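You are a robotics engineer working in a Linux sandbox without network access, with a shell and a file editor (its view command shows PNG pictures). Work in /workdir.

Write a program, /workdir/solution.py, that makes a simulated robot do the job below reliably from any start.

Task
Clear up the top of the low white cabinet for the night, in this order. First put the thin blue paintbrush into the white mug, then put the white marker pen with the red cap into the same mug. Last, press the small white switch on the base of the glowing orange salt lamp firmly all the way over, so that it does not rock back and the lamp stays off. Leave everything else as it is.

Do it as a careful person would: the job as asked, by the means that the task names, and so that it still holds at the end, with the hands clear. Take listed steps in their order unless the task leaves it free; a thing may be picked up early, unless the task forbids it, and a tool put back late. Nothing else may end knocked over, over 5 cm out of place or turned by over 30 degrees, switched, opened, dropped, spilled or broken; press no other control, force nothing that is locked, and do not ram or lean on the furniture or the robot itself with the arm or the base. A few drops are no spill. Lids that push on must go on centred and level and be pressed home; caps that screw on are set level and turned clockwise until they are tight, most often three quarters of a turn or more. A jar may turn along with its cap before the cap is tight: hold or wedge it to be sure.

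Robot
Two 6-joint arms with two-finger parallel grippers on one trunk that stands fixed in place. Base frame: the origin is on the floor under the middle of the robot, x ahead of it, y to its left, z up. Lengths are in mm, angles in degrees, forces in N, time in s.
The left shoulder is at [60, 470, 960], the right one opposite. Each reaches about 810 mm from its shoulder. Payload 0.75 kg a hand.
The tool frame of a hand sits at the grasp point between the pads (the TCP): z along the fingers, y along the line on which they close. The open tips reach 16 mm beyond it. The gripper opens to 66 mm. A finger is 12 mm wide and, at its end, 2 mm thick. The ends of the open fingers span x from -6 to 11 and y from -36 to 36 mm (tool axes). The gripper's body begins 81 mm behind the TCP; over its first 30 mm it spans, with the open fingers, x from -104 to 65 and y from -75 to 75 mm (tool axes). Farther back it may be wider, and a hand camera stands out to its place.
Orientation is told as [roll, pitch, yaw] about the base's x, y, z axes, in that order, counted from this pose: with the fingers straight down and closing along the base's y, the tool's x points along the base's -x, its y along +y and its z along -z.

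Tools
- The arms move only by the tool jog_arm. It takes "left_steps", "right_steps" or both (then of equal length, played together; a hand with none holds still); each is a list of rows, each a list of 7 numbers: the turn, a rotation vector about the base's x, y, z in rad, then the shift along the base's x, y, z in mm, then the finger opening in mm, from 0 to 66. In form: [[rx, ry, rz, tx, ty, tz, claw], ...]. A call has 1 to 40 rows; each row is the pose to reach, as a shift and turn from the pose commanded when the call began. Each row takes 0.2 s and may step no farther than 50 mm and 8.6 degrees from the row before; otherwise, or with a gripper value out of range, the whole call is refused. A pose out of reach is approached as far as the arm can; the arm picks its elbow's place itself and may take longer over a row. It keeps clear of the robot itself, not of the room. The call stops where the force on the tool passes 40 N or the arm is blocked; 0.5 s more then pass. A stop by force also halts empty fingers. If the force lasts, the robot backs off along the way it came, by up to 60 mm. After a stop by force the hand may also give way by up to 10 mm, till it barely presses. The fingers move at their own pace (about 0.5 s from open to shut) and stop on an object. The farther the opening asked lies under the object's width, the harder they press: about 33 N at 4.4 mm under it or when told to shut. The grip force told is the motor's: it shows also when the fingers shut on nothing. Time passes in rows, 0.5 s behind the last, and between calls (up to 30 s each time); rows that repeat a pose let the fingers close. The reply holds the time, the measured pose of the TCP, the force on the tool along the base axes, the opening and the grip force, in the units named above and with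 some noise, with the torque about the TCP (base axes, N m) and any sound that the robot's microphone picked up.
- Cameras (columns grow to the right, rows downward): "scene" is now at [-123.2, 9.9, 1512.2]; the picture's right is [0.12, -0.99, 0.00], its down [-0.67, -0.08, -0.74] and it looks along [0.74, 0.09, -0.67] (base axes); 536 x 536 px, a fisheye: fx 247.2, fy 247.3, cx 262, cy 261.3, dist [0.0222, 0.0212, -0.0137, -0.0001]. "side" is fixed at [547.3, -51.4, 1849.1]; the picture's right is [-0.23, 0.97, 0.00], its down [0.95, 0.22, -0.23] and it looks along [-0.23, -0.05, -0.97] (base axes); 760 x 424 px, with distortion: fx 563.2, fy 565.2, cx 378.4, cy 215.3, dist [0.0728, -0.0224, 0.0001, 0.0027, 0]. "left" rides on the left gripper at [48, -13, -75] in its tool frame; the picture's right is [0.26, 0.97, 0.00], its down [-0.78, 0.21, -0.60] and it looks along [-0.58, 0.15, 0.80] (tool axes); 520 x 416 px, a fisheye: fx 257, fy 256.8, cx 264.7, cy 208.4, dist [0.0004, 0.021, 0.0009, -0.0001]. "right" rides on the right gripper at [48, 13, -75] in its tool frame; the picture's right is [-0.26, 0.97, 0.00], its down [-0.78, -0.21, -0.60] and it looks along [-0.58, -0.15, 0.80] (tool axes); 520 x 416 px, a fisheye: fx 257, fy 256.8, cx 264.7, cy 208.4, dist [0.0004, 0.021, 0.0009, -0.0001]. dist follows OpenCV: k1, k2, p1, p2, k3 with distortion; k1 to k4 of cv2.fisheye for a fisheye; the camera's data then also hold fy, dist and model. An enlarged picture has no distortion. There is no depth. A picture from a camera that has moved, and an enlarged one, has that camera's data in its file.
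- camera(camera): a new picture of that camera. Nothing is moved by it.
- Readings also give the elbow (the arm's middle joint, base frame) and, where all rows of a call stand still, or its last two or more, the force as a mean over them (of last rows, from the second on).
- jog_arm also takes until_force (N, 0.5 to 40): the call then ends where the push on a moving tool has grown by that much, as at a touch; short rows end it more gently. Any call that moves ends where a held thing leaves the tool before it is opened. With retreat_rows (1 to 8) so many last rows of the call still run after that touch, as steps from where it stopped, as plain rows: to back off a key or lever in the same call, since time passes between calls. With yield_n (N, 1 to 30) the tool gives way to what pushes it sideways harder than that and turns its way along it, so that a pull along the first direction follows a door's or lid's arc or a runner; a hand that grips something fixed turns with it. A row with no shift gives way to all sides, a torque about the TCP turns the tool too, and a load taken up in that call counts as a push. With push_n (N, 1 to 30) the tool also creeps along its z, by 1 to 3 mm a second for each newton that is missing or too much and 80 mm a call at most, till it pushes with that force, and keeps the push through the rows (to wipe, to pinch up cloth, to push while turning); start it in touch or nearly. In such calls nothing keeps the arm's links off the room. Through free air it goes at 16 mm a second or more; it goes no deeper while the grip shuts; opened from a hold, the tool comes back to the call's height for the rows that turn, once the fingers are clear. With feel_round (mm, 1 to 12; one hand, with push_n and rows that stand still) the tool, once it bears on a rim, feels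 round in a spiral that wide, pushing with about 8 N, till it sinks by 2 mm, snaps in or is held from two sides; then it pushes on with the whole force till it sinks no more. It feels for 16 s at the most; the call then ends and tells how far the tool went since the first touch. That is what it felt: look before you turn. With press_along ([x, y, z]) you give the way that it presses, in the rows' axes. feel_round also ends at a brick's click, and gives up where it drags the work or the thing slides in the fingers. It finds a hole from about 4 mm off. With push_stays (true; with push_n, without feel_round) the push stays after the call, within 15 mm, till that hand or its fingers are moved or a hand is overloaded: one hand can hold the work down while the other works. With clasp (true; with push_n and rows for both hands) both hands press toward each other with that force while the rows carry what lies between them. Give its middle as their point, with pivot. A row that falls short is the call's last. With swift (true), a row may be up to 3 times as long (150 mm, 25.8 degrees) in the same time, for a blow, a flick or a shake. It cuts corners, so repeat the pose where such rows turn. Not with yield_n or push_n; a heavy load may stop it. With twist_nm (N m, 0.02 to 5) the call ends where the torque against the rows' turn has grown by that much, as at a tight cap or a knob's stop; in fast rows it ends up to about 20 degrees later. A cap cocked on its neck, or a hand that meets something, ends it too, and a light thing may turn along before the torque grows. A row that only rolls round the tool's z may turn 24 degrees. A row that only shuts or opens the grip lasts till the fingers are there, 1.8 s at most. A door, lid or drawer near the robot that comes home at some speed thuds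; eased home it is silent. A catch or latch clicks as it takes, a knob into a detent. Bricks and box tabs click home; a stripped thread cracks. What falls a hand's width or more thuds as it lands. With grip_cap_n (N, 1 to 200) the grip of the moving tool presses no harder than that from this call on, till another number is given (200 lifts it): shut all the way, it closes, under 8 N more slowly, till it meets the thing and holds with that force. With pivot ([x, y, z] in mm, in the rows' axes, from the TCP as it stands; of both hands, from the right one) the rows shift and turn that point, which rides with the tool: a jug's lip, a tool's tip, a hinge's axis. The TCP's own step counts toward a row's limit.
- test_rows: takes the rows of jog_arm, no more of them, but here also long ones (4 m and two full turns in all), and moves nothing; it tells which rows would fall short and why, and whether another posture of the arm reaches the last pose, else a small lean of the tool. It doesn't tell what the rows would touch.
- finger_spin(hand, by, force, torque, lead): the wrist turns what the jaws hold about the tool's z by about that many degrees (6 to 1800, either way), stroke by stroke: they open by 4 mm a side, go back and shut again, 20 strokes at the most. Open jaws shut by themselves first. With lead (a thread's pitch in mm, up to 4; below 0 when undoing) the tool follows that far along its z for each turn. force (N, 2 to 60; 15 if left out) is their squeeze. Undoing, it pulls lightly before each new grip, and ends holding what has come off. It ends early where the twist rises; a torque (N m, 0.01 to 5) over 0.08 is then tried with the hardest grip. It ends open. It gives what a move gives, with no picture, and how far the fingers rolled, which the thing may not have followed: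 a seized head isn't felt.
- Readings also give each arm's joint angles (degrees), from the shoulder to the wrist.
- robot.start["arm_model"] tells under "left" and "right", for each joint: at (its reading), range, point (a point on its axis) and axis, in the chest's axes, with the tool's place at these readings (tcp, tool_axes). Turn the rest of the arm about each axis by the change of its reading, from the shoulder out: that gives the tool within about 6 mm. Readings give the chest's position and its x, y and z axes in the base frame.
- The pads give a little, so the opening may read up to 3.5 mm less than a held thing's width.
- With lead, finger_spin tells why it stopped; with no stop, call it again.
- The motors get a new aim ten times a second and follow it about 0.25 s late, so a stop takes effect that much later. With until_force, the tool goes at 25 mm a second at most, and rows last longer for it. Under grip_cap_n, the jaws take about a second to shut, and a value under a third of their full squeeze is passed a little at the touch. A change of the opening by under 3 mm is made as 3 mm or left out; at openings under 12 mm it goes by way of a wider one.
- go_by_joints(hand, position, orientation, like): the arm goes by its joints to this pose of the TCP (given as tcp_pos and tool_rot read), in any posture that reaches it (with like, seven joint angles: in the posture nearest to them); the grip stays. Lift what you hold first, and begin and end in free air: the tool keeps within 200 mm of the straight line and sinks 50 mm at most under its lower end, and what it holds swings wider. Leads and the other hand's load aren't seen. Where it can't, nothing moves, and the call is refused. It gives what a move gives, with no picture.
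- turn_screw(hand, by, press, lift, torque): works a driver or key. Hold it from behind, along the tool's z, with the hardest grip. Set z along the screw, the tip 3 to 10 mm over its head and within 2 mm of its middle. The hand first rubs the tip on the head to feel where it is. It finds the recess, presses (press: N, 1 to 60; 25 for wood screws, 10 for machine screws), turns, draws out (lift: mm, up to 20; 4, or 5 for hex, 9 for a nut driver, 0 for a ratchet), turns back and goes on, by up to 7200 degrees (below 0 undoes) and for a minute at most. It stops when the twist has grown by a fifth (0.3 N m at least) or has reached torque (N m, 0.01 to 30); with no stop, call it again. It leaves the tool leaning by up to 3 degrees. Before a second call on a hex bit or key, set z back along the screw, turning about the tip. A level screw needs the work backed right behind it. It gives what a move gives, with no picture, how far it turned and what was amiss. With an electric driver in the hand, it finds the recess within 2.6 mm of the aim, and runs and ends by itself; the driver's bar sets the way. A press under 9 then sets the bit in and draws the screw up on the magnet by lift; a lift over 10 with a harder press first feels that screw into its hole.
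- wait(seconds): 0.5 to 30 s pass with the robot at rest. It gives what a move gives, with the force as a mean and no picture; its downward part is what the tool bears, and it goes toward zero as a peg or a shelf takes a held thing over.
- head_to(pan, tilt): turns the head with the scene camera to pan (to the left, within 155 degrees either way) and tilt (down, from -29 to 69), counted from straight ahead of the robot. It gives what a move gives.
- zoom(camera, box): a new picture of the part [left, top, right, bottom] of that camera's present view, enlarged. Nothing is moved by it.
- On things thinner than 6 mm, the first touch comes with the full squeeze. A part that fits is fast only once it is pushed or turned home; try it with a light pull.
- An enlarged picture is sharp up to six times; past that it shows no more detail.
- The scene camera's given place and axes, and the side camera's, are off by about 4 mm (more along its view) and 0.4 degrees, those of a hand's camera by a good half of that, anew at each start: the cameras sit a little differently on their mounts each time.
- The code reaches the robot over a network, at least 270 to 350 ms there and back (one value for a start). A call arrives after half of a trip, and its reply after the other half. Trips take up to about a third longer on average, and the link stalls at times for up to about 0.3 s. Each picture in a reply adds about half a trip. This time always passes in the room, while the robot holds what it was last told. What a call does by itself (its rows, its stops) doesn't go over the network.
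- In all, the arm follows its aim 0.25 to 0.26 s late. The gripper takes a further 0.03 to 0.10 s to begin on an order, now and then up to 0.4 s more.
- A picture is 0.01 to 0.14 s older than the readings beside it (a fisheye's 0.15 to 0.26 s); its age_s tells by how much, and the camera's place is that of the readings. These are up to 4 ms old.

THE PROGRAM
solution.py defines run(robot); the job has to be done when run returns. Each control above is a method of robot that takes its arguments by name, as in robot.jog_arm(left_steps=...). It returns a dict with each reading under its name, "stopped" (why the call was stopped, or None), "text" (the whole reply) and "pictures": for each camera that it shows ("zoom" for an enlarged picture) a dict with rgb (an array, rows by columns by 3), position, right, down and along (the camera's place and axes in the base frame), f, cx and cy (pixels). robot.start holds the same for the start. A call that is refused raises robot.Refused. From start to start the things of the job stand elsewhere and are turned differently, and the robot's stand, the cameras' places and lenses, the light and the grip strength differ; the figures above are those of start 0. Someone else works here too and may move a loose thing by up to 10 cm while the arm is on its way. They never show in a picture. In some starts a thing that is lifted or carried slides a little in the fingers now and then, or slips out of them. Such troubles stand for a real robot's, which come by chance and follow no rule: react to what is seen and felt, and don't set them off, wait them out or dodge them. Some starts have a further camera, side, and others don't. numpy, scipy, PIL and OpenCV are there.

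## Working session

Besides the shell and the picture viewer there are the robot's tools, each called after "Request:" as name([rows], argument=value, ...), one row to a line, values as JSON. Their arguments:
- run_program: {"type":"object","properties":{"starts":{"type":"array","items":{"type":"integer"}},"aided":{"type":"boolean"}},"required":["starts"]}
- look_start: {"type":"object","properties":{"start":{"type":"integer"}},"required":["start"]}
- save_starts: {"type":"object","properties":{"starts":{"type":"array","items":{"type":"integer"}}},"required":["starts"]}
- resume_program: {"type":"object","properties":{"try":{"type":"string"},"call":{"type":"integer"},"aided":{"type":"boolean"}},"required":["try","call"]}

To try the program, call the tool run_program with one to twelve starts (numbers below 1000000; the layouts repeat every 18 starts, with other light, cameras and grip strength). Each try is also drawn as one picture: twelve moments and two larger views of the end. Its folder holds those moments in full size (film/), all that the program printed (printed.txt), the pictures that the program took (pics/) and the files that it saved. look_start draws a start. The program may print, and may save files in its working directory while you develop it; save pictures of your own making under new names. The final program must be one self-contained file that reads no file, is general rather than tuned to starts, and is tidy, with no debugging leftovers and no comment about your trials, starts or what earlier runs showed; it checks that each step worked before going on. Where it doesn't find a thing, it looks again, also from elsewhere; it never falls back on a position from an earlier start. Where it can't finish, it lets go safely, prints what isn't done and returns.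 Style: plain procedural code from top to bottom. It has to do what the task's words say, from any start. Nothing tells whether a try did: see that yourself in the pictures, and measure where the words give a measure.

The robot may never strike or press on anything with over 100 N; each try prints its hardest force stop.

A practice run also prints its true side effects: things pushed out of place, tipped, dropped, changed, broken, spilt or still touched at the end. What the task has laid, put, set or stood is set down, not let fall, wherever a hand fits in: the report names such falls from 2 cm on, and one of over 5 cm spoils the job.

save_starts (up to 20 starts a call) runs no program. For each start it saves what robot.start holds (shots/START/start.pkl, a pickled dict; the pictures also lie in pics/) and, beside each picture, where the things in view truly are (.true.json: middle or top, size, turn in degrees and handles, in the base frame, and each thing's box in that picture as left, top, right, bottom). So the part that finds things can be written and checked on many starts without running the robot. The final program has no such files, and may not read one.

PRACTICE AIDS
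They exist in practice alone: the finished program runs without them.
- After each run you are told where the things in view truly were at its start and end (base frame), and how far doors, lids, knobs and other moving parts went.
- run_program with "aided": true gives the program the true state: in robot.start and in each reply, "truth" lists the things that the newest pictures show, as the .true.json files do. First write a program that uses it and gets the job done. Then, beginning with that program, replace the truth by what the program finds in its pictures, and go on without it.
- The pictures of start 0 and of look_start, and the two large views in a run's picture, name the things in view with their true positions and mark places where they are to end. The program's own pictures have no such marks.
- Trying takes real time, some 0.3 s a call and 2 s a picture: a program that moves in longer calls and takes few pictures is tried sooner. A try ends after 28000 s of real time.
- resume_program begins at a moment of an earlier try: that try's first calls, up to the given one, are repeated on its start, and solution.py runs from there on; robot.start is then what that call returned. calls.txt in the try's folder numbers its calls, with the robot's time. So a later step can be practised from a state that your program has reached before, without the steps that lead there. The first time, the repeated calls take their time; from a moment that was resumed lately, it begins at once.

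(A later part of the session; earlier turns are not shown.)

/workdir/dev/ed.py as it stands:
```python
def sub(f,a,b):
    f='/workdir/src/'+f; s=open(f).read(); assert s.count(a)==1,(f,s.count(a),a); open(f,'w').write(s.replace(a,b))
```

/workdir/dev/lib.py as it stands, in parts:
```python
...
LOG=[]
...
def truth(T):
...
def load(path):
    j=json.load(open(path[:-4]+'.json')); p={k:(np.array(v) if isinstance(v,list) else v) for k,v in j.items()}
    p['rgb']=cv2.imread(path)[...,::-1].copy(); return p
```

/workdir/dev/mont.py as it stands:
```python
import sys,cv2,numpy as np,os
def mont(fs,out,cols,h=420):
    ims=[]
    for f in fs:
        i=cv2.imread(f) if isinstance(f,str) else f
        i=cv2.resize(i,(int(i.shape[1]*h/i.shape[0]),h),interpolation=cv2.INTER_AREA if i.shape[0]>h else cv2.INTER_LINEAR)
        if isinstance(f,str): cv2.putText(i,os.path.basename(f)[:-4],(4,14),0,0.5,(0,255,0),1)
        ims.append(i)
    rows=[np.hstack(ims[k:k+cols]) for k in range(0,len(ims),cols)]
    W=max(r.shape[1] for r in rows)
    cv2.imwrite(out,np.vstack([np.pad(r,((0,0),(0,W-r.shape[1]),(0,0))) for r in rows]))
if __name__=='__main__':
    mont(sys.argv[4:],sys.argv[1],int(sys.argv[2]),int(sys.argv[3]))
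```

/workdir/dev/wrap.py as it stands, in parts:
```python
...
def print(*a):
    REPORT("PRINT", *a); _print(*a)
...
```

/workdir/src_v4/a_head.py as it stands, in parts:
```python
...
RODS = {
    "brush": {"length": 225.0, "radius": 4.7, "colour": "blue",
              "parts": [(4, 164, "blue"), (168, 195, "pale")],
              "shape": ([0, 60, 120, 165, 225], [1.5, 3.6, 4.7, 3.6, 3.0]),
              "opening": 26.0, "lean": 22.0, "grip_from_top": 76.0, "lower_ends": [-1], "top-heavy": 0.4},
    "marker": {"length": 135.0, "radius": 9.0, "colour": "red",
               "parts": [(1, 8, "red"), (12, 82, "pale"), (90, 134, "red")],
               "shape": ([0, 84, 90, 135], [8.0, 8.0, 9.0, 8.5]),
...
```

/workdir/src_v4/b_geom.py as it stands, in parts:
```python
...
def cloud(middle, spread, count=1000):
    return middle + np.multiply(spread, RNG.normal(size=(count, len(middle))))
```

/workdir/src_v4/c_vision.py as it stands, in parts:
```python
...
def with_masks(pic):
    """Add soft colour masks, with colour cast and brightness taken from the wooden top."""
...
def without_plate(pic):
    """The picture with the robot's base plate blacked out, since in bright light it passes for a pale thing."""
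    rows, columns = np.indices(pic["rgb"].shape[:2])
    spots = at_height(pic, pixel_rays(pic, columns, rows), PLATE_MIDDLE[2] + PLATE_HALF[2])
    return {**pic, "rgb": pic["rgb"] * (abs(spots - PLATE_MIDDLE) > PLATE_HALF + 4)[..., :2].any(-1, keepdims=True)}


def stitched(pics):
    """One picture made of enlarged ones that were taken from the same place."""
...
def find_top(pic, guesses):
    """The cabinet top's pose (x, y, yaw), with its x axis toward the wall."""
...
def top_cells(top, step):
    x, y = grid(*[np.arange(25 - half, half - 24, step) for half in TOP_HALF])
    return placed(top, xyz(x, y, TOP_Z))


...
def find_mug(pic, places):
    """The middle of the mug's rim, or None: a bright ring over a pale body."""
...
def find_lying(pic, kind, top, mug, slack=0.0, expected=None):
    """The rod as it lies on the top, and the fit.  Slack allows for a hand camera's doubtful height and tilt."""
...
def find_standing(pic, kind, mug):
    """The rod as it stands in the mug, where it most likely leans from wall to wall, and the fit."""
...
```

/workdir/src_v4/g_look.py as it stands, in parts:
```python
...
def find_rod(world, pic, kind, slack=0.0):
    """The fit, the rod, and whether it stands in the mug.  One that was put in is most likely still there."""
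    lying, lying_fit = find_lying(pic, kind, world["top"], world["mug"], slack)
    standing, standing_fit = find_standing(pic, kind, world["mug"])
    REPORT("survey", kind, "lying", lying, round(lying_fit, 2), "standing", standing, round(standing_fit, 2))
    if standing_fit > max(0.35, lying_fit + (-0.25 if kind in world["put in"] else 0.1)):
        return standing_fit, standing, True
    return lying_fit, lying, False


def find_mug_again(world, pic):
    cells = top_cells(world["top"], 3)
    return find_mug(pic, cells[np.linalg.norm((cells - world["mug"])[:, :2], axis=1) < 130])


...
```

View /tmp/m2.png

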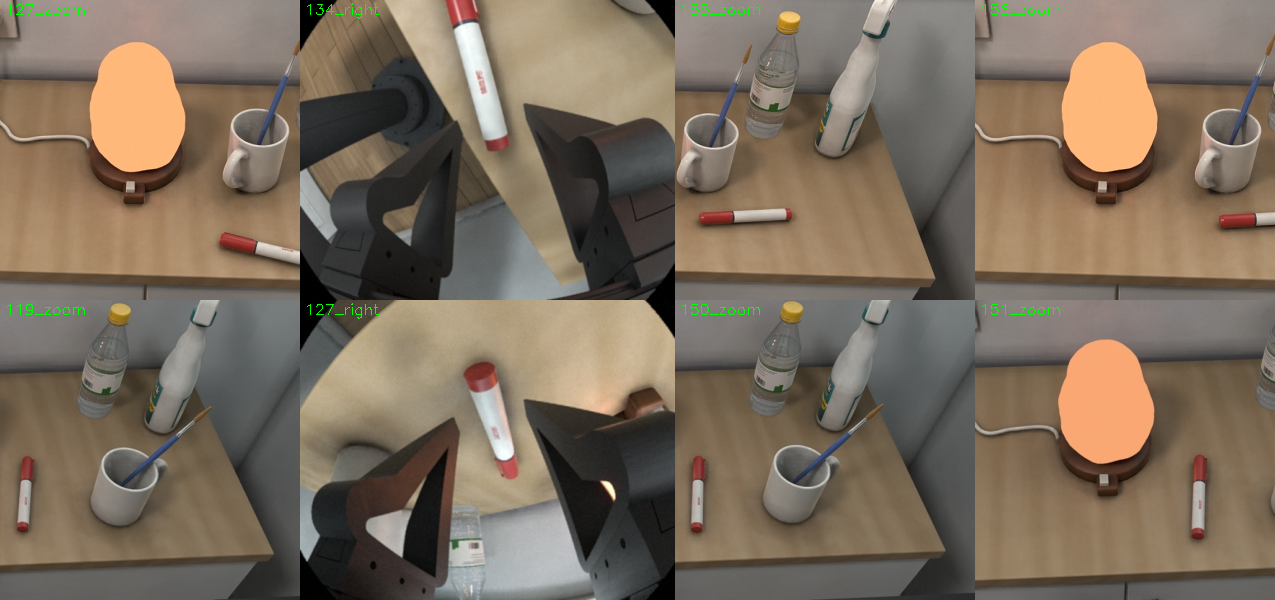

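```bash
cd /workdir && python3 dev/t32.py; grep -l "left the tool" runs/0*/printed.txt
```

```text
brush 161 slips 3
   h [-4.8 -2.6  0.3  4.2  7.9]
   w [4.9 6.4 7.3 8.  8.2]
   tilt [-35.5 -25.5  -9.2  16.9  22.3]
   bank [-11.   -0.6   0.8   6.   15.2]
   st [-48.  -25.8  37.8  42.6  77.8]
   piv [ 0.   0.   0.   3.8 13.1]
      {'run': '019_start42', 'kind': 'brush', 'h': 2.0, 'w': 7.6, 'tilt': -20.5, 'flip': 1.0, 'st': 41.2, 'bank': 3.1, 'relay': False, 'slip': 1.0, 'piv': 0.0}
      {'run': '020_start59', 'kind': 'brush', 'h': -4.6, 'w': 8.1, 'tilt': -24.2, 'flip': -1.0, 'st': 42.0, 'bank': 3.3, 'relay': False, 'slip': 0.0, 'piv': 13.1}
      {'run': '024_start81', 'kind': 'brush', 'h': 2.2, 'w': 7.5, 'tilt': -9.2, 'flip': -1.0, 'st': 38.6, 'bank': 14.1, 'relay': False, 'slip': 1.0, 'piv': 3.6}
      {'run': '033_start153', 'kind': 'brush', 'h': 2.8, 'w': 7.3, 'tilt': -13.3, 'flip': -1.0, 'st': 39.3, 'bank': 13.0, 'relay': False, 'slip': 1.0, 'piv': 0.0}
marker 88 slips 5
   h [-4.7 -2.   1.   3.3  7.1]
   w [15.2 15.5 18.7 19.2 19.4]
   tilt [-35.5 -25.  -12.4  25.2  37.6]
   bank [-13.4  -4.2  -0.2   1.5  12.3]
   st [-51.1 -49.3  47.3  49.3  51. ]
   piv [ 0.   0.5  3.6 10.  29.8]
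      {'run': '019_start45', 'kind': 'marker', 'h': 0.0, 'w': 15.6, 'tilt': 26.7, 'flip': -1.0, 'st': -49.4, 'bank': 0.2, 'relay': False, 'slip': 1.0, 'piv': 29.8}
      {'run': '019_start45', 'kind': 'marker', 'h': 7.1, 'w': 18.7, 'tilt': -35.5, 'flip': 1.0, 'st': 51.0, 'bank': 12.3, 'relay': False, 'slip': 0.0, 'piv': 20.7}
      {'run': '019_start46', 'kind': 'marker', 'h': 3.4, 'w': 19.1, 'tilt': -19.3, 'flip': 1.0, 'st': 48.2, 'bank': -2.9, 'relay': False, 'slip': 1.0, 'piv': 0.0}
      {'run': '022_start66', 'kind': 'marker', 'h': -4.3, 'w': 15.6, 'tilt': 26.7, 'flip': 1.0, 'st': -49.4, 'bank': -0.4, 'relay': False, 'slip': 0.0, 'piv': 18.0}
      {'run': '022_start72', 'kind': 'marker', 'h': 2.0, 'w': 19.2, 'tilt': -16.9, 'flip': 1.0, 'st': 48.1, 'bank': -0.6, 'relay': False, 'slip': 1.0, 'piv': 0.0}
      {'run': '025_start99', 'kind': 'marker', 'h': -0.0, 'w': 15.4, 'tilt': 24.8, 'flip': -1.0, 'st': -49.3, 'bank': 0.3, 'relay': False, 'slip': 1.0, 'piv': 0.0}
      {'run': '031_start122', 'kind': 'marker', 'h': 4.0, 'w': 18.9, 'tilt': -24.8, 'flip': 1.0, 'st': 49.3, 'bank': 0.9, 'relay': False, 'slip': 1.0, 'piv': 0.0}
      {'run': '031_start133', 'kind': 'marker', 'h': -1.6, 'w': 19.1, 'tilt': -12.7, 'flip': 1.0, 'st': 47.5, 'bank': 0.3, 'relay': False, 'slip': 0.0, 'piv': 14.2}
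cap 49 3 [18.5 18.6 18.6 18.6 18.7 18.7 18.7 18.7 18.8 18.8 18.9 18.9 18.9 18.9
 18.9 18.9 19.  19.  19.  19.  19.  19.  19.  19.  19.1 19.1 19.1 19.1
 19.1 19.1 19.1 19.1 19.1 19.1 19.1 19.1 19.1 19.1 19.2 19.2 19.2 19.2
 19.2 19.2 19.2 19.2 19.2 19.2 19.4]
barrel 39 2 [15.2 15.3 15.3 15.4 15.4 15.4 15.4 15.5 15.5 15.5 15.5 15.5 15.5 15.5
 15.5 15.6 15.6 15.6 15.6 15.6 15.6 15.6 15.6 15.6 15.6 15.6 15.6 15.6
 15.6 15.6 15.7 15.7 15.7 15.8 15.8 15.9 16.6 16.7 16.9]
runs/016_start26/printed.txt
runs/019_start42/printed.txt
runs/019_start45/printed.txt
runs/019_start46/printed.txt
runs/022_start72/printed.txt
runs/024_start81/printed.txt
runs/025_start99/printed.txt
runs/026_start104/printed.txt
runs/026_start110/printed.txt
runs/031_start122/printed.txt
runs/033_start153/printed.txt
runs/034_start153/printed.txt
runs/035_start160/printed.txt
runs/035_start167/printed.txt
runs/038_start188/printed.txt
runs/038_start192/printed.txt
```

Request:
run_program(starts=[193,194,195,196,197,198,199,200,201,202,203,207])

```text
start 193: the program ran to its end; ended at 230 s after 150 calls; force stops 0; side effects: none; picture: runs/039_start193/film.png
truly, at the start (base frame, mm): art brush middle [486.0, -13.0, 745.0], turned -133.0 degrees; mug middle [521.0, -590.0, 787.0], turned 1.0 degrees; marker pen middle [542.0, -466.0, 749.0], turned 50.0 degrees; lamp switch middle [520.0, -225.0, 764.0], slid to 5.0 (shut -5.0, open 5.0); lid middle [690.0, -510.0, 950.0], turned 90.0 degrees; spray bottle trigger middle [702.0, -648.0, 965.0], turned to -0.0 degrees (shut 0.0, open 20.0); water bottle middle [690.0, -510.0, 846.0], turned 90.0 degrees; spray bottle middle [670.0, -630.0, 875.0], turned 150.0 degrees
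truly, at the end (base frame, mm): art brush middle [534.0, -575.0, 841.0], turned 10.0 degrees; mug middle [521.0, -590.0, 787.0], turned 1.0 degrees; marker pen middle [494.0, -598.0, 814.0], turned 53.0 degrees; lamp switch middle [520.0, -235.0, 764.0], slid to -5.0 (shut -5.0, open 5.0)
truly, parts that move: lamp switch slides from -5 (shut) to 5 (open) mm: 5 at the start, -5 to 5 on the way, -5 at the end; spray bottle trigger turns from 0 (shut) to 20 (open) degrees: -0 at the start, -0 to -0 on the way, -0 at the end; left cabinet door turns from 0 (shut) to 105 (open) degrees: 0 at the start, 0 to 0 on the way, 0 at the end; right cabinet door turns from 0 (shut) to 105 (open) degrees: 0 at the start, 0 to 0 on the way, 0 at the end
Done: put the paintbrush into the mug.
Done: put the marker into the mug.
Done: switch the lamp off.

start 194: the program ran to its end; ended at 344 s after 206 calls; force stops 0; side effects: none; picture: runs/039_start194/film.png
truly, at the start (base frame, mm): art brush middle [430.0, 298.0, 745.0], turned 14.0 degrees; mug middle [464.0, -328.0, 787.0], turned 0.0 degrees; marker pen middle [453.0, -121.0, 749.0], turned -173.0 degrees; lamp switch middle [470.0, 25.0, 764.0], slid to 5.0 (shut -5.0, open 5.0); salt lamp middle [539.0, 20.0, 840.0], turned 90.0 degrees; lid middle [640.0, -260.0, 950.0], turned 90.0 degrees; water bottle middle [640.0, -260.0, 846.0], turned 90.0 degrees; spray bottle trigger middle [652.0, -398.0, 965.0], turned to -0.0 degrees (shut 0.0, open 20.0); spray bottle middle [620.0, -380.0, 875.0], turned 150.0 degrees
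truly, at the end (base frame, mm): art brush middle [461.0, -299.0, 840.0], turned 53.0 degrees; mug middle [464.0, -328.0, 787.0], turned 0.0 degrees; marker pen middle [463.0, -321.0, 812.0], turned 57.0 degrees; lamp switch middle [470.0, 15.0, 764.0], slid to -5.0 (shut -5.0, open 5.0)
truly, parts that move: lamp switch slides from -5 (shut) to 5 (open) mm: 5 at the start, -5 to 5 on the way, -5 at the end; spray bottle trigger turns from 0 (shut) to 20 (open) degrees: -0 at the start, -0 to -0 on the way, -0 at the end; left cabinet door turns from 0 (shut) to 105 (open) degrees: 0 at the start, 0 to 0 on the way, 0 at the end; right cabinet door turns from 0 (shut) to 105 (open) degrees: 0 at the start, 0 to 0 on the way, 0 at the end
Trying again: the right arm's move ended early (stopped in row 8 (right hand): the held thing left the tool; the commanded pose is now the measured one).
Done: put the paintbrush into the mug.
Done: put the marker into the mug.
Done: switch the lamp off.

start 195: the program ran to its end; ended at 301 s after 190 calls; force stops 0; side effects: none; picture: runs/039_start195/film.png
truly, at the start (base frame, mm): art brush middle [450.0, 109.0, 745.0], turned -82.0 degrees; mug middle [574.0, -247.0, 787.0], turned 138.0 degrees; marker pen middle [408.0, -165.0, 749.0], turned 86.0 degrees; lamp switch middle [520.0, -25.0, 764.0], slid to 5.0 (shut -5.0, open 5.0); lid middle [690.0, -310.0, 950.0], turned 90.0 degrees; salt lamp middle [589.0, -30.0, 840.0], turned 90.0 degrees; water bottle middle [690.0, -310.0, 846.0], turned 90.0 degrees; spray bottle middle [670.0, -430.0, 875.0], turned 150.0 degrees
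truly, at the end (base frame, mm): art brush middle [611.0, -281.0, 839.0], turned -42.0 degrees; mug middle [573.0, -247.0, 787.0], turned 138.0 degrees; marker pen middle [579.0, -285.0, 815.0], turned -148.0 degrees; lamp switch middle [520.0, -40.0, 764.0], slid to -5.0 (shut -5.0, open 5.0)
truly, parts that move: lamp switch slides from -5 (shut) to 5 (open) mm: 5 at the start, -5 to 5 on the way, -5 at the end; left cabinet door turns from 0 (shut) to 105 (open) degrees: 0 at the start, 0 to 0 on the way, 0 at the end; right cabinet door turns from 0 (shut) to 105 (open) degrees: 0 at the start, 0 to 0 on the way, 0 at the end
Done: put the paintbrush into the mug.
Done: put the marker into the mug.
Done: switch the lamp off.

start 196: the program ran to its end; ended at 297 s after 190 calls; force stops 0; side effects: none; picture: runs/039_start196/film.png
truly, at the start (base frame, mm): art brush middle [541.0, 268.0, 745.0], turned -82.0 degrees; mug middle [494.0, -386.0, 787.0], turned 85.0 degrees; marker pen middle [579.0, -163.0, 749.0], turned -179.0 degrees; lamp switch middle [570.0, -25.0, 764.0], slid to 5.0 (shut -5.0, open 5.0)
truly, at the end (base frame, mm): art brush middle [525.0, -414.0, 839.0], turned -16.0 degrees; mug middle [494.0, -386.0, 787.0], turned 85.0 degrees; marker pen middle [515.0, -398.0, 815.0], turned -40.0 degrees; lamp switch middle [570.0, -35.0, 764.0], slid to -5.0 (shut -5.0, open 5.0)
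truly, parts that move: lamp switch slides from -5 (shut) to 5 (open) mm: 5 at the start, -5 to 5 on the way, -5 at the end; left cabinet door turns from 0 (shut) to 105 (open) degrees: 0 at the start, 0 to 0 on the way, 0 at the end; right cabinet door turns from 0 (shut) to 105 (open) degrees: 0 at the start, 0 to 0 on the way, 0 at the end; spray bottle trigger turns from 0 (shut) to 20 (open) degrees: -0 at the start, -0 to -0 on the way, -0 at the end
Done: put the paintbrush into the mug.
Done: put the marker into the mug.
Done: switch the lamp off.

start 197: the program ran to its end; ended at 490 s after 263 calls; force stops 0; side effects: none; picture: runs/039_start197/film.png
truly, at the start (base frame, mm): art brush middle [420.0, 53.0, 745.0], turned 96.0 degrees; mug middle [457.0, -366.0, 787.0], turned 51.0 degrees; marker pen middle [521.0, -176.0, 749.0], turned -12.0 degrees; lamp switch middle [470.0, 25.0, 764.0], slid to 5.0 (shut -5.0, open 5.0); salt lamp middle [538.0, 20.0, 840.0], turned 90.0 degrees; lid middle [640.0, -260.0, 950.0], turned 90.0 degrees
truly, at the end (base frame, mm): art brush middle [467.0, -354.0, 840.0], turned 67.0 degrees; mug middle [457.0, -366.0, 787.0], turned 51.0 degrees; marker pen middle [448.0, -360.0, 813.0], turned -117.0 degrees; lamp switch middle [470.0, 14.0, 764.0], slid to -5.0 (shut -5.0, open 5.0)
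truly, parts that move: lamp switch slides from -5 (shut) to 5 (open) mm: 5 at the start, -5 to 5 on the way, -5 at the end; left cabinet door turns from 0 (shut) to 105 (open) degrees: 0 at the start, 0 to 0 on the way, 0 at the end; right cabinet door turns from 0 (shut) to 105 (open) degrees: 0 at the start, 0 to 0 on the way, 0 at the end; spray bottle trigger turns from 0 (shut) to 20 (open) degrees: -0 at the start, -0 to -0 on the way, -0 at the end
Trying again: the brush is not to be seen.
Trying again: the brush is not to be seen.
Trying again: the brush is not to be seen.
Trying again: the brush is not to be seen.
Trying again: the brush is not to be seen.
Done: put the paintbrush into the mug.
Done: put the marker into the mug.
Done: switch the lamp off.

start 198: the program ran to its end; ended at 284 s after 182 calls; force stops 0; side effects: none; picture: runs/039_start198/film.png
truly, at the start (base frame, mm): art brush middle [488.0, 260.0, 745.0], turned -61.0 degrees; mug middle [460.0, -401.0, 787.0], turned -22.0 degrees; marker pen middle [454.0, -117.0, 749.0], turned 166.0 degrees; lamp switch middle [470.0, 25.0, 764.0], slid to 5.0 (shut -5.0, open 5.0); salt lamp middle [539.0, 20.0, 840.0], turned 90.0 degrees; lid middle [640.0, -260.0, 950.0], turned 90.0 degrees; water bottle middle [640.0, -260.0, 846.0], turned 90.0 degrees; salt lamp cord middle [643.0, 209.0, 755.0]; spray bottle trigger middle [652.0, -398.0, 965.0], turned to -0.0 degrees (shut 0.0, open 20.0); spray bottle middle [620.0, -380.0, 875.0], turned 150.0 degrees; salt lamp plug middle [738.0, 260.0, 860.0], turned -90.0 degrees
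truly, at the end (base frame, mm): art brush middle [473.0, -378.0, 840.0], turned 16.0 degrees; mug middle [460.0, -401.0, 787.0], turned -22.0 degrees; marker pen middle [459.0, -396.0, 811.0], turned 15.0 degrees; lamp switch middle [470.0, 11.0, 764.0], slid to -5.0 (shut -5.0, open 5.0)
truly, parts that move: lamp switch slides from -5 (shut) to 5 (open) mm: 5 at the start, -5 to 5 on the way, -5 at the end; spray bottle trigger turns from 0 (shut) to 20 (open) degrees: -0 at the start, -0 to -0 on the way, -0 at the end; left cabinet door turns from 0 (shut) to 105 (open) degrees: 0 at the start, 0 to 0 on the way, 0 at the end; right cabinet door turns from 0 (shut) to 105 (open) degrees: 0 at the start, 0 to 0 on the way, 0 at the end
Done: put the paintbrush into the mug.
Done: put the marker into the mug.
Done: switch the lamp off.

start 199: the program ran to its end; ended at 315 s after 200 calls; force stops 0; side effects: none; picture: runs/039_start199/film.png
truly, at the start (base frame, mm): art brush middle [468.0, 324.0, 745.0], turned -105.0 degrees; mug middle [593.0, -187.0, 787.0], turned 147.0 degrees; marker pen middle [524.0, -43.0, 749.0], turned 99.0 degrees; lamp switch middle [570.0, 25.0, 764.0], slid to 5.0 (shut -5.0, open 5.0); salt lamp middle [639.0, 20.0, 840.0], turned 90.0 degrees; lid middle [740.0, -260.0, 950.0], turned 90.0 degrees
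truly, at the end (base frame, mm): art brush middle [636.0, -214.0, 840.0], turned -22.0 degrees; mug middle [593.0, -187.0, 787.0], turned 147.0 degrees; marker pen middle [618.0, -183.0, 814.0], turned 51.0 degrees; lamp switch middle [570.0, 15.0, 764.0], slid to -5.0 (shut -5.0, open 5.0)
truly, parts that move: lamp switch slides from -5 (shut) to 5 (open) mm: 5 at the start, -5 to 5 on the way, -5 at the end; left cabinet door turns from 0 (shut) to 105 (open) degrees: 0 at the start, 0 to 0 on the way, 0 at the end; right cabinet door turns from 0 (shut) to 105 (open) degrees: 0 at the start, 0 to 0 on the way, 0 at the end; spray bottle trigger turns from 0 (shut) to 20 (open) degrees: -0 at the start, -0 to -0 on the way, -0 at the end
Trying again: the brush lies otherwise than it seemed.
Done: put the paintbrush into the mug.
Done: put the marker into the mug.
Done: switch the lamp off.

start 200: the program ran to its end; ended at 323 s after 196 calls; force stops 1, the hardest at 40 N; side effects: none; picture: runs/039_start200/film.png
truly, at the start (base frame, mm): art brush middle [611.0, 215.0, 745.0], turned 83.0 degrees; mug middle [597.0, -214.0, 787.0], turned 74.0 degrees; marker pen middle [514.0, -98.0, 749.0], turned -10.0 degrees; lamp switch middle [570.0, 25.0, 764.0], slid to 5.0 (shut -5.0, open 5.0); salt lamp middle [639.0, 20.0, 840.0], turned 90.0 degrees; lid middle [740.0, -260.0, 950.0], turned 90.0 degrees
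truly, at the end (base frame, mm): art brush middle [625.0, -233.0, 840.0], turned 1.0 degrees; mug middle [597.0, -214.0, 787.0], turned 74.0 degrees; marker pen middle [594.0, -215.0, 814.0], turned 53.0 degrees; lamp switch middle [570.0, 15.0, 764.0], slid to -5.0 (shut -5.0, open 5.0)
truly, parts that move: lamp switch slides from -5 (shut) to 5 (open) mm: 5 at the start, -5 to 5 on the way, -5 at the end; left cabinet door turns from 0 (shut) to 105 (open) degrees: 0 at the start, 0 to 0 on the way, 0 at the end; spray bottle trigger turns from 0 (shut) to 20 (open) degrees: -0 at the start, -0 to -0 on the way, -0 at the end; right cabinet door turns from 0 (shut) to 105 (open) degrees: 0 at the start, 0 to 0 on the way, 0 at the end
Trying again: the brush lies otherwise than it seemed.
Done: put the paintbrush into the mug.
Done: put the marker into the mug.
Done: switch the lamp off.

start 201: the program ran to its end; ended at 387 s after 235 calls; force stops 0; side effects: none; picture: runs/039_start201/film.png
truly, at the start (base frame, mm): art brush middle [324.0, 152.0, 745.0], turned 97.0 degrees; mug middle [344.0, -378.0, 787.0], turned -156.0 degrees; marker pen middle [381.0, -214.0, 749.0], turned 17.0 degrees; lamp switch middle [420.0, -25.0, 764.0], slid to 5.0 (shut -5.0, open 5.0); salt lamp middle [489.0, -30.0, 840.0], turned 90.0 degrees; lid middle [590.0, -310.0, 950.0], turned 90.0 degrees; water bottle middle [590.0, -310.0, 846.0], turned 90.0 degrees; spray bottle middle [570.0, -430.0, 875.0], turned 150.0 degrees; salt lamp cord middle [593.0, 159.0, 755.0]; salt lamp plug middle [688.0, 210.0, 860.0], turned -90.0 degrees
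truly, at the end (base frame, mm): art brush middle [368.0, -339.0, 840.0], turned 88.0 degrees; mug middle [344.0, -378.0, 787.0], turned -156.0 degrees; marker pen middle [356.0, -390.0, 814.0], turned 56.0 degrees; lamp switch middle [420.0, -44.0, 764.0], slid to -5.0 (shut -5.0, open 5.0); spray bottle trigger middle [602.0, -448.0, 965.0], turned to -0.0 degrees (shut 0.0, open 20.0); lid middle [590.0, -310.0, 950.0], turned 90.0 degrees; spray bottle middle [570.0, -430.0, 875.0], turned 150.0 degrees
truly, parts that move: lamp switch slides from -5 (shut) to 5 (open) mm: 5 at the start, -5 to 5 on the way, -5 at the end; left cabinet door turns from 0 (shut) to 105 (open) degrees: 0 at the start, 0 to 0 on the way, 0 at the end; right cabinet door turns from 0 (shut) to 105 (open) degrees: 0 at the start, 0 to 0 on the way, 0 at the end; spray bottle trigger turns from 0 (shut) to 20 (open) degrees: -0 at the start, -0 to -0 on the way, -0 at the end
Trying again: the right arm's move ended early (stopped in row 4 (right hand): the held thing left the tool; the commanded pose is now the measured one).
Trying again: the right arm's move ended early (stopped in row 4 (right hand): the held thing left the tool; the commanded pose is now the measured one).
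Done: put the paintbrush into the mug.
Done: put the marker into the mug.
Done: switch the lamp off.

start 202: the program ran to its end; ended at 483 s after 281 calls; force stops 0; side effects: none; picture: runs/039_start202/film.png
truly, at the start (base frame, mm): art brush middle [484.0, 288.0, 745.0], turned 14.0 degrees; mug middle [434.0, -326.0, 787.0], turned -20.0 degrees; marker pen middle [475.0, -98.0, 749.0], turned 176.0 degrees; lamp switch middle [520.0, 25.0, 764.0], slid to 5.0 (shut -5.0, open 5.0); salt lamp middle [589.0, 20.0, 840.0], turned 90.0 degrees; lid middle [690.0, -260.0, 950.0], turned 90.0 degrees; water bottle middle [690.0, -260.0, 846.0], turned 90.0 degrees
truly, at the end (base frame, mm): art brush middle [399.0, -293.0, 840.0], turned 129.0 degrees; mug middle [434.0, -326.0, 787.0], turned -20.0 degrees; marker pen middle [411.0, -332.0, 814.0], turned 105.0 degrees; lamp switch middle [520.0, 11.0, 764.0], slid to -5.0 (shut -5.0, open 5.0)
truly, parts that move: lamp switch slides from -5 (shut) to 5 (open) mm: 5 at the start, -5 to 5 on the way, -5 at the end; left cabinet door turns from 0 (shut) to 105 (open) degrees: 0 at the start, 0 to 0 on the way, 0 at the end; right cabinet door turns from 0 (shut) to 105 (open) degrees: 0 at the start, 0 to 0 on the way, 0 at the end
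Trying again: the brush lies otherwise than it seemed.
Trying again: the left arm's move ended early (stopped in row 8 (left hand): the held thing left the tool; the commanded pose is now the measured one).
Done: put the paintbrush into the mug.
Done: put the marker into the mug.
Done: switch the lamp off.

start 203: the program ran to its end; ended at 299 s after 189 calls; force stops 0; side effects: none; picture: runs/039_start203/film.png
truly, at the start (base frame, mm): art brush middle [513.0, 300.0, 745.0], turned -93.0 degrees; mug middle [552.0, -398.0, 787.0], turned 129.0 degrees; marker pen middle [522.0, -222.0, 749.0], turned 108.0 degrees; lamp switch middle [570.0, 25.0, 764.0], slid to 5.0 (shut -5.0, open 5.0); salt lamp middle [638.0, 20.0, 840.0], turned 90.0 degrees; lid middle [740.0, -260.0, 950.0], turned 90.0 degrees
truly, at the end (base frame, mm): art brush middle [592.0, -395.0, 840.0], turned 39.0 degrees; mug middle [552.0, -398.0, 787.0], turned 129.0 degrees; marker pen middle [574.0, -395.0, 814.0], turned 33.0 degrees; lamp switch middle [570.0, 15.0, 764.0], slid to -5.0 (shut -5.0, open 5.0)
truly, parts that move: lamp switch slides from -5 (shut) to 5 (open) mm: 5 at the start, -5 to 5 on the way, -5 at the end; left cabinet door turns from 0 (shut) to 105 (open) degrees: 0 at the start, 0 to 0 on the way, 0 at the end; right cabinet door turns from 0 (shut) to 105 (open) degrees: 0 at the start, 0 to 0 on the way, 0 at the end
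Done: put the paintbrush into the mug.
Done: put the marker into the mug.
Done: switch the lamp off.

start 207: the program ran to its end; ended at 302 s after 203 calls; force stops 1, the hardest at 40 N; side effects: none; picture: runs/039_start207/film.png
truly, at the start (base frame, mm): art brush middle [272.0, 185.0, 745.0], turned -28.0 degrees; mug middle [732.0, -167.0, 787.0], turned 106.0 degrees; marker pen middle [561.0, -1.0, 749.0], turned 39.0 degrees; lamp switch middle [456.0, 138.0, 764.0], slid to 5.0 (shut -5.0, open 5.0); salt lamp middle [508.0, 183.0, 840.0], turned 135.0 degrees; salt lamp cord middle [449.0, 390.0, 755.0]; salt lamp plug middle [479.0, 494.0, 860.0], turned -45.0 degrees
truly, at the end (base frame, mm): art brush middle [736.0, -151.0, 840.0], turned 81.0 degrees; mug middle [732.0, -167.0, 787.0], turned 106.0 degrees; marker pen middle [731.0, -205.0, 814.0], turned 27.0 degrees; lamp switch middle [467.0, 127.0, 764.0], slid to -5.0 (shut -5.0, open 5.0); salt lamp plug middle [479.0, 494.0, 860.0], turned -45.0 degrees; salt lamp cord middle [448.0, 389.0, 755.0]
truly, parts that move: lamp switch slides from -5 (shut) to 5 (open) mm: 5 at the start, -5 to 5 on the way, -5 at the end; left cabinet door turns from 0 (shut) to 105 (open) degrees: 0 at the start, 0 to 0 on the way, 0 at the end; right cabinet door turns from 0 (shut) to 105 (open) degrees: 0 at the start, 0 to 0 on the way, 0 at the end; spray bottle trigger turns from 0 (shut) to 20 (open) degrees: -0 at the start, -0 to -0 on the way, -0 at the end
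Done: put the paintbrush into the mug.
Done: put the marker into the mug.
Done: switch the lamp off.
```

```bash
cd /workdir && for n in 197 201; do ls runs/039_start$n/pics/*.png | sed 's/.*\///; s/.png//' | tr '\n' ' '; echo; done
```

```text
000_left 000_right 000_scene 000_side 005_scene 007_scene 008_zoom 009_zoom 010_zoom 015_left 017_left 058_scene 059_zoom 060_zoom 061_zoom 066_right 069_right 087_zoom 089_zoom 118_zoom 124_scene 125_zoom 126_zoom 127_zoom 131_right 133_right 151_zoom 153_zoom 180_zoom 186_scene 187_zoom 188_zoom 189_zoom 191_right 196_right 198_right 220_scene 221_zoom 222_zoom 223_zoom 225_right 229_right 232_left 236_scene 237_zoom 238_zoom 239_zoom 241_right 244_right 248_left 251_scene 252_zoom 253_zoom 254_zoom 256_right 259_right 263_left 266_scene 267_zoom 268_zoom 269_zoom 271_right 274_right 278_left 281_scene 282_zoom 283_zoom 284_zoom 286_right 289_right 293_left 296_scene 297_zoom 298_zoom 299_zoom 
000_left 000_right 000_scene 000_side 005_scene 007_scene 008_zoom 009_zoom 010_zoom 015_left 018_left 053_scene 054_zoom 055_zoom 056_zoom 061_right 063_right 085_zoom 089_zoom 115_zoom 121_scene 122_zoom 123_zoom 124_zoom 128_right 130_right 151_scene 152_zoom 153_zoom 154_zoom 158_right 161_right 179_scene 180_zoom 181_zoom 182_zoom 185_right 189_right 204_zoom 206_zoom 229_zoom 234_scene 235_zoom 236_zoom 237_zoom 240_right 242_right 266_scene 267_zoom 268_zoom 269_zoom 
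```

```bash
cd /workdir && P=runs/039_start197/pics; python3 dev/mont.py /tmp/m2.png 4 320 $P/125_zoom.png $P/187_zoom.png $P/191_right.png $P/221_zoom.png $P/225_right.png $P/229_right.png $P/241_right.png $P/297_zoom.png
```

```text
(no output)
```

View /tmp/m2.png

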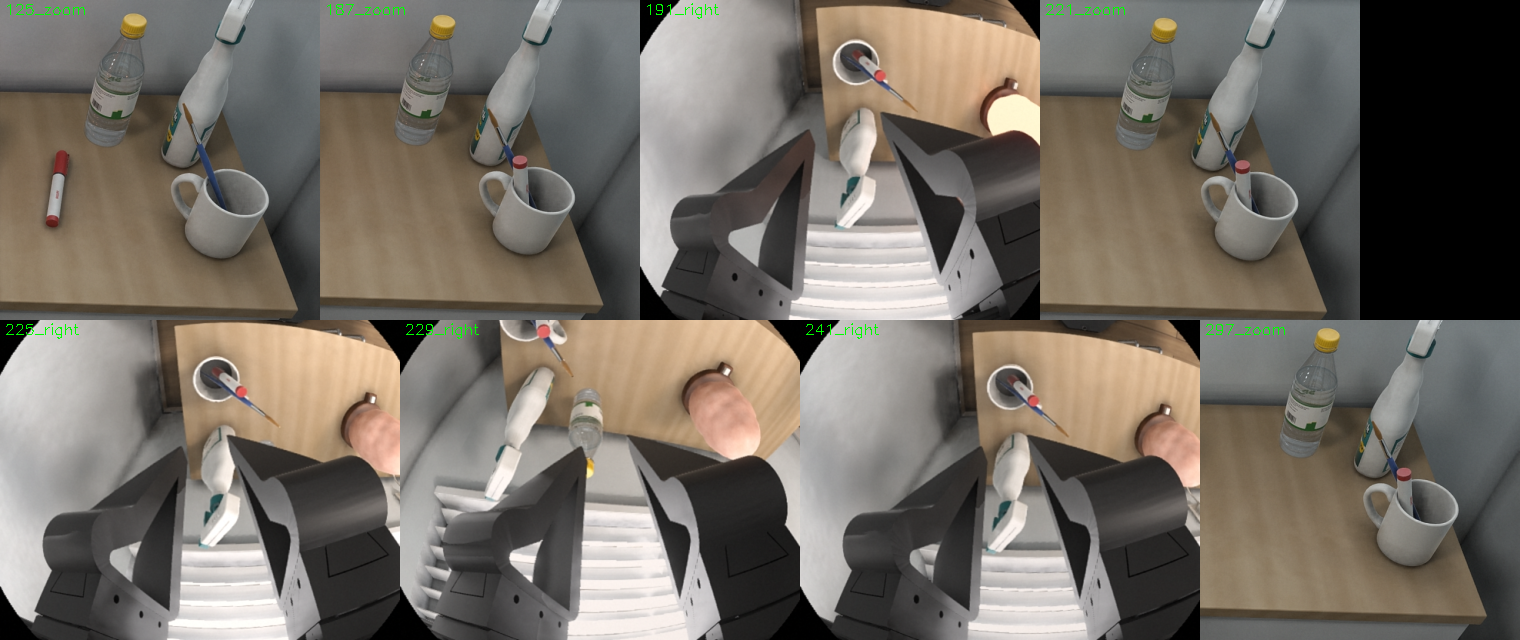

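```bash
cd /workdir && cat > dev/t41.py <<'EOF'
"""standing and lying fits in every survey of the runs: PART runs..."""
import os; os.environ['OMP_NUM_THREADS']='1'; os.environ['OPENBLAS_NUM_THREADS']='1'
exec(open('/workdir/dev/lib.py').read())
cv2.setNumThreads(1)
part=int(sys.argv[1]); dirs=sorted(sum([glob.glob('/workdir/runs/%s*'%p) for p in sys.argv[2:]],[]))
out=[]
for d in dirs[part::2]:
    n=int(d.split('start')[1]); T=truth(pickle.load(open('/workdir/data/survey%d.pkl'%(n%18),'rb'))[0])
    F=sorted(glob.glob(d+'/pics/*.png'))
    for i,f in enumerate(F):
        if not(f.endswith('scene.png') and len(F)>i+3 and all(g.endswith('zoom.png') for g in F[i+1:i+4])): continue
        pic=with_masks(stitched([without_plate(load(g)) for g in F[i+1:i+4]]))
        top=find_top(pic,cloud(T['top'],[10,10,1.5],400)); mug=find_mug(pic,top_cells(top,3))
        if mug is None: print('no mug',f); continue
        r=[f[14:]]
        for k in RODS: r+=[find_lying(pic,k,top,mug)[1],find_standing(pic,k,mug)[1]]
        out.append(r)
pickle.dump(out,open('/tmp/fits%d.pkl'%part,'wb'))
EOF
time (python3 dev/t41.py 0 037 038 039 & python3 dev/t41.py 1 037 038 039; wait)
python3 - <<'EOF'
import pickle,numpy as np
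np.set_printoptions(precision=2,suppress=True,linewidth=200)
R=pickle.load(open('/tmp/fits0.pkl','rb'))+pickle.load(open('/tmp/fits1.pkl','rb')); A=np.array([r[1:] for r in R]); print(len(A))
for j,k in ((0,'brush'),(2,'marker')):
    lying=A[:,j]>np.maximum(A[:,j+1]+0.2,0.5)
    print(k,'lying',lying.sum(),'lying fit',np.percentile(A[lying,j],[0,5,50]),'false standing',np.percentile(A[lying,j+1],[0,50,90,99,100]))
    print(k,'in mug',(~lying).sum(),'standing',np.sort(A[~lying,j+1])[:22],np.median(A[~lying,j+1]),'false lying',np.percentile(A[~lying,j],[0,50,90,100]))
    for r,l in zip(R,lying):
        if not l and r[j+2]<0.42: print('   ',r[0],np.array(r[1:]))
EOF
```

```text
201
brush lying 81 lying fit [0.67 0.84 0.9 ] false standing [0.09 0.11 0.15 0.16 0.16]
brush in mug 120 standing [0.13 0.13 0.13 0.28 0.28 0.28 0.28 0.28 0.28 0.29 0.29 0.29 0.3  0.32 0.34 0.34 0.39 0.41 0.41 0.42 0.44 0.46] 0.6791917087539558 false lying [0.   0.37 0.44 0.64]
    037_start173/pics/189_scene.png [0.29 0.3  0.16 0.52]
    037_start173/pics/222_scene.png [0.28 0.28 0.14 0.53]
    037_start179/pics/190_scene.png [0.27 0.28 0.24 0.42]
    037_start179/pics/227_scene.png [0.27 0.28 0.25 0.42]
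    038_start189/pics/192_scene.png [0.19 0.41 0.   0.44]
    039_start197/pics/186_scene.png [0.29 0.29 0.22 0.42]
    039_start197/pics/220_scene.png [0.29 0.29 0.23 0.43]
    039_start197/pics/236_scene.png [0.29 0.34 0.23 0.41]
    039_start197/pics/251_scene.png [0.29 0.28 0.24 0.43]
    039_start197/pics/266_scene.png [0.29 0.28 0.23 0.42]
    039_start197/pics/281_scene.png [0.29 0.28 0.23 0.43]
    039_start197/pics/296_scene.png [0.29 0.29 0.23 0.42]
    039_start203/pics/181_scene.png [0.19 0.41 0.5  0.54]
    039_start203/pics/218_scene.png [0.19 0.39 0.5  0.55]
    037_start180/pics/181_scene.png [0.23 0.34 0.31 0.55]
    037_start180/pics/214_scene.png [0.19 0.32 0.31 0.54]
    039_start202/pics/203_scene.png [0.   0.13 0.68 0.29]
    039_start202/pics/269_scene.png [0.1  0.13 0.17 0.6 ]
    039_start202/pics/312_scene.png [0.1  0.13 0.17 0.59]
marker lying 124 lying fit [0.65 0.67 0.82] false standing [0.29 0.29 0.29 0.29 0.29]
marker in mug 77 standing [0.41 0.41 0.41 0.41 0.42 0.42 0.42 0.42 0.42 0.42 0.42 0.43 0.43 0.43 0.43 0.43 0.43 0.43 0.43 0.43 0.43 0.44] 0.5412726402282715 false lying [0.   0.24 0.46 0.52]
    037_start179/pics/190_scene.png [0.27 0.28 0.24 0.42]
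    038_start187/pics/245_scene.png [0.29 0.46 0.24 0.41]
    039_start197/pics/236_scene.png [0.29 0.34 0.23 0.41]
    039_start197/pics/266_scene.png [0.29 0.28 0.23 0.42]
    039_start197/pics/296_scene.png [0.29 0.29 0.23 0.42]
    038_start184/pics/189_scene.png [0.42 0.63 0.07 0.41]
    038_start184/pics/220_scene.png [0.42 0.63 0.   0.42]
    039_start207/pics/229_scene.png [0.19 0.59 0.   0.41]
real	2m28.421s
user	4m43.039s
sys	0m1.928s
```

```bash
cd /workdir && P=runs/039_start201/pics; python3 dev/mont.py /tmp/m2.png 3 300 $P/122_zoom.png $P/152_zoom.png $P/180_zoom.png $P/130_right.png $P/161_right.png $P/189_right.png; awk '$1>=104 && $1<=185 {printf "%s:%s:%s ", $1,$2,substr($4,1,3)}' runs/039_start201/calls.txt
```

```text
104:180.5:jog 105:186.9:jog 106:187.3:cam 107:189.3:jog 108:189.7:cam 109:191.3:jog 110:192.4:jog 111:193.5:jog 112:194.5:jog 113:195.6:jog 114:196.7:jog 115:197.8:jog 116:198.9:jog 117:200.0:jog 118:201.0:jog 119:202.1:jog 120:203.8:jog 121:206.2:jog 122:207.8:jog 123:210.1:jog 124:216.4:jog 125:217.9:hea 126:218.2:cam 127:218.8:zoo 128:219.4:zoo 129:220.0:zoo 130:223.9:jog 131:230.6:jog 132:230.9:cam 133:232.8:jog 134:233.9:jog 135:234.2:cam 136:235.8:jog 137:237.0:jog 138:238.1:jog 139:239.2:jog 140:240.4:jog 141:241.4:jog 142:242.5:jog 143:243.6:jog 144:244.7:jog 145:246.3:jog 146:248.7:jog 147:250.3:jog 148:252.6:jog 149:258.9:jog 150:260.4:hea 151:260.7:cam 152:261.2:zoo 153:261.7:zoo 154:262.2:zoo 155:266.3:jog 156:273.0:jog 157:273.3:cam 158:275.3:jog 159:276.3:jog 160:276.7:cam 161:278.2:jog 162:279.3:jog 163:280.3:jog 164:281.4:jog 165:282.5:jog 166:283.6:jog 167:284.6:jog 168:285.7:jog 169:286.9:jog 170:288.5:jog 171:290.2:jog 172:298.8:jog 173:300.4:jog 174:300.8:zoo 175:302.3:jog 176:302.7:zoo 177:304.2:jog 178:305.3:jog 179:306.4:jog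 180:307.4:jog 181:308.5:jog 182:309.5:jog 183:310.6:jog 184:311.7:jog 185:312.8:jog 
```

View /tmp/m2.png

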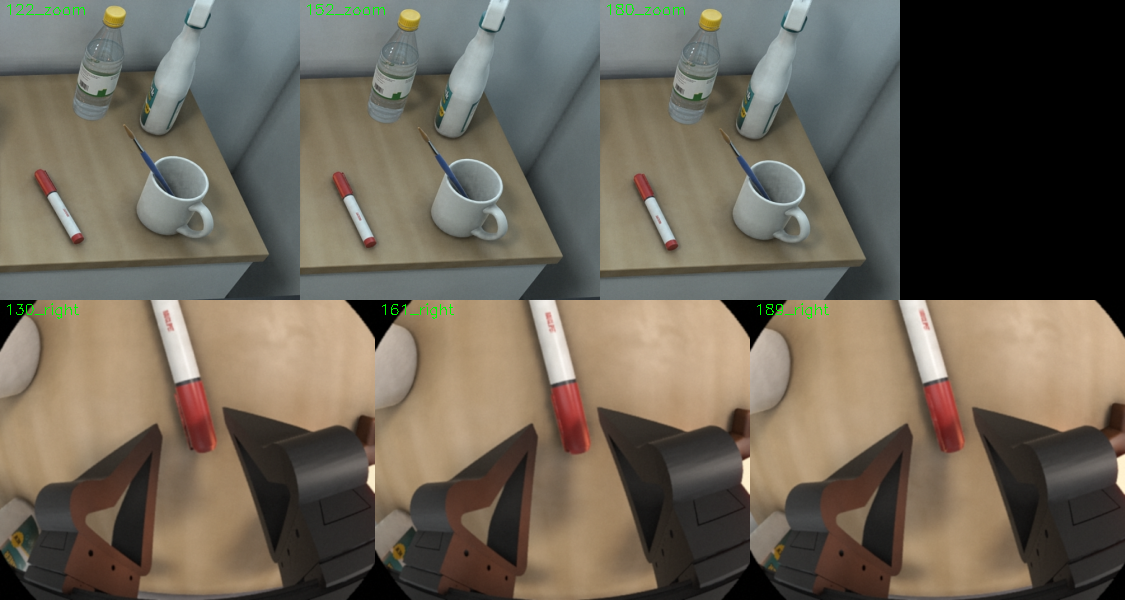

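```bash
cd /workdir && python3 - <<'EOF'
import sys; sys.path.insert(0,'/workdir/dev')
from ed import sub
sub('a_head.py','''"parts": [(4, 164, "blue"), (168, 195, "pale")],''','''"parts": [(4, 164, "blue"), (168, 195, "pale")], "glimpse": 0.22,''')
sub('a_head.py','''(90, 134, "red")],''','''(90, 134, "red")], "glimpse": 0.35,''')
sub('g_look.py','''    """The fit, the rod, and whether it stands in the mug.  One that was put in is most likely still there."""
''','''    """How sure the find is, the rod, and whether it stands in the mug.

    One that was put in is most likely still there, and the other may hide much of it, so a glimpse of it will do.
    """
''')
sub('g_look.py','''    if standing_fit > max(0.35, lying_fit + (-0.25 if kind in world["put in"] else 0.1)):
        return standing_fit, standing, True
    return lying_fit, lying, False
''','''    if kind in world["put in"]:
        lying_fit -= 0.15
        needed = max(RODS[kind]["glimpse"], lying_fit - 0.1)
    else:
        needed = max(0.35, lying_fit + 0.1)
    return (1.0, standing, True) if standing_fit > needed else (lying_fit, lying, False)
''')
EOF
cat > dev/t42.py <<'EOF'
"""hand-camera searches: fits"""
exec(open('/workdir/dev/lib.py').read())
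np.set_printoptions(precision=2)
for d in sorted(glob.glob('/workdir/runs/03[789]*')):
    n=int(d.split('start')[1]); T=truth(pickle.load(open('/workdir/data/survey%d.pkl'%(n%18),'rb'))[0])
    for f in sorted(glob.glob(d+'/pics/*_right.png')):
        if '/000_' in f: continue
        p=load(f)
        if p['position'][2]<1050: continue
        pic=with_masks(p); w={'top':T['top'],'mug':T['mug'],'put in':set(RODS)}
        mug=find_mug_again(w,pic)
        if mug is not None: pic['position']=pic['position']+w['mug']-mug
        LOG.clear(); r=[find_rod(w,pic,k,1.0) for k in RODS]
        print(f[14:],mug is not None,[(l[4],l[7]) for l in LOG if l[0]=='survey'],[(round(x[0],2),x[2]) for x in r])
EOF
python3 dev/t42.py | sed 's/np.float[0-9]*//g'
python3 - <<'EOF'
import pickle,numpy as np
np.set_printoptions(precision=2,suppress=True,linewidth=200)
R=pickle.load(open('/tmp/fits0.pkl','rb'))+pickle.load(open('/tmp/fits1.pkl','rb')); A=np.array([r[1:] for r in R])
for j,k,g in ((0,'brush',.22),(2,'marker',.35)):
    m=~(A[:,j]>np.maximum(A[:,j+1]+0.2,0.5)); a=A[m]
    print(k,'margin to lying',np.sort(a[:,j+1]-a[:,j]+0.25)[:8],'not standing',(a[:,j+1]<np.maximum(g,a[:,j]-.25)).sum(),'if not put in',(a[:,j+1]<np.maximum(.35,a[:,j]+.1)).sum(),'of',len(a))
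EOF
```

```text
037_start173/pics/194_right.png True [((0.33), (0.47)), ((0.2), (0.62))] [(1.0, True), (1.0, True)]
037_start173/pics/227_right.png True [((0.3), (0.42)), ((0.22), (0.65))] [(1.0, True), (1.0, True)]
037_start179/pics/195_right.png True [((0.24), (0.42)), ((0.11), (0.54))] [(1.0, True), (1.0, True)]
037_start179/pics/232_right.png True [((0.26), (0.44)), ((0.14), (0.53))] [(1.0, True), (1.0, True)]
037_start180/pics/186_right.png True [((0.43), (0.69)), ((0.1), (0.63))] [(1.0, True), (1.0, True)]
037_start180/pics/219_right.png True [((0.42), (0.68)), ((0.1), (0.6))] [(1.0, True), (1.0, True)]
039_start197/pics/191_right.png True [((0.28), (0.51)), ((0.21), (0.58))] [(1.0, True), (1.0, True)]
039_start197/pics/225_right.png True [((0.28), (0.49)), ((0.12), (0.42))] [(1.0, True), (1.0, True)]
039_start197/pics/229_right.png False [((0.19), (0.17)), ((0.22), (0.29))] [((0.04), False), ((0.07), False)]
039_start197/pics/241_right.png True [((0.21), (0.27)), ((0.08), (0.46))] [(1.0, True), (1.0, True)]
039_start197/pics/244_right.png False [((0.19), (0.19)), ((0.26), (0.29))] [((0.04), False), ((0.11), False)]
039_start197/pics/256_right.png True [((0.21), (0.4)), ((0.1), (0.41))] [(1.0, True), (1.0, True)]
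039_start197/pics/259_right.png True [((0.19), (0.22)), ((0.23), (0.61))] [(1.0, True), (1.0, True)]
039_start197/pics/271_right.png True [((0.17), (0.37)), ((0.04), (0.46))] [(1.0, True), (1.0, True)]
039_start197/pics/274_right.png True [((0.19), (0.19)), ((0.24), (0.58))] [((0.04), False), (1.0, True)]
039_start197/pics/286_right.png True [((0.2), (0.15)), ((0.14), (0.46))] [((0.05), False), (1.0, True)]
039_start197/pics/289_right.png False [((0.19), (0.19)), ((0.22), (0.29))] [((0.04), False), ((0.07), False)]
039_start202/pics/208_right.png True [((0.23), (0.61)), ((0.7), (0.29))] [(1.0, True), ((0.55), False)]
039_start202/pics/274_right.png True [((0.17), (0.64)), ((0.03), (0.55))] [(1.0, True), (1.0, True)]
039_start202/pics/317_right.png True [((0.15), (0.63)), ((0.01), (0.52))] [(1.0, True), (1.0, True)]
brush margin to lying [0.1  0.12 0.23 0.24 0.24 0.24 0.25 0.25] not standing 3 if not put in 18 of 120
marker margin to lying [0.29 0.3  0.34 0.34 0.34 0.35 0.37 0.37] not standing 0 if not put in 6 of 77
```

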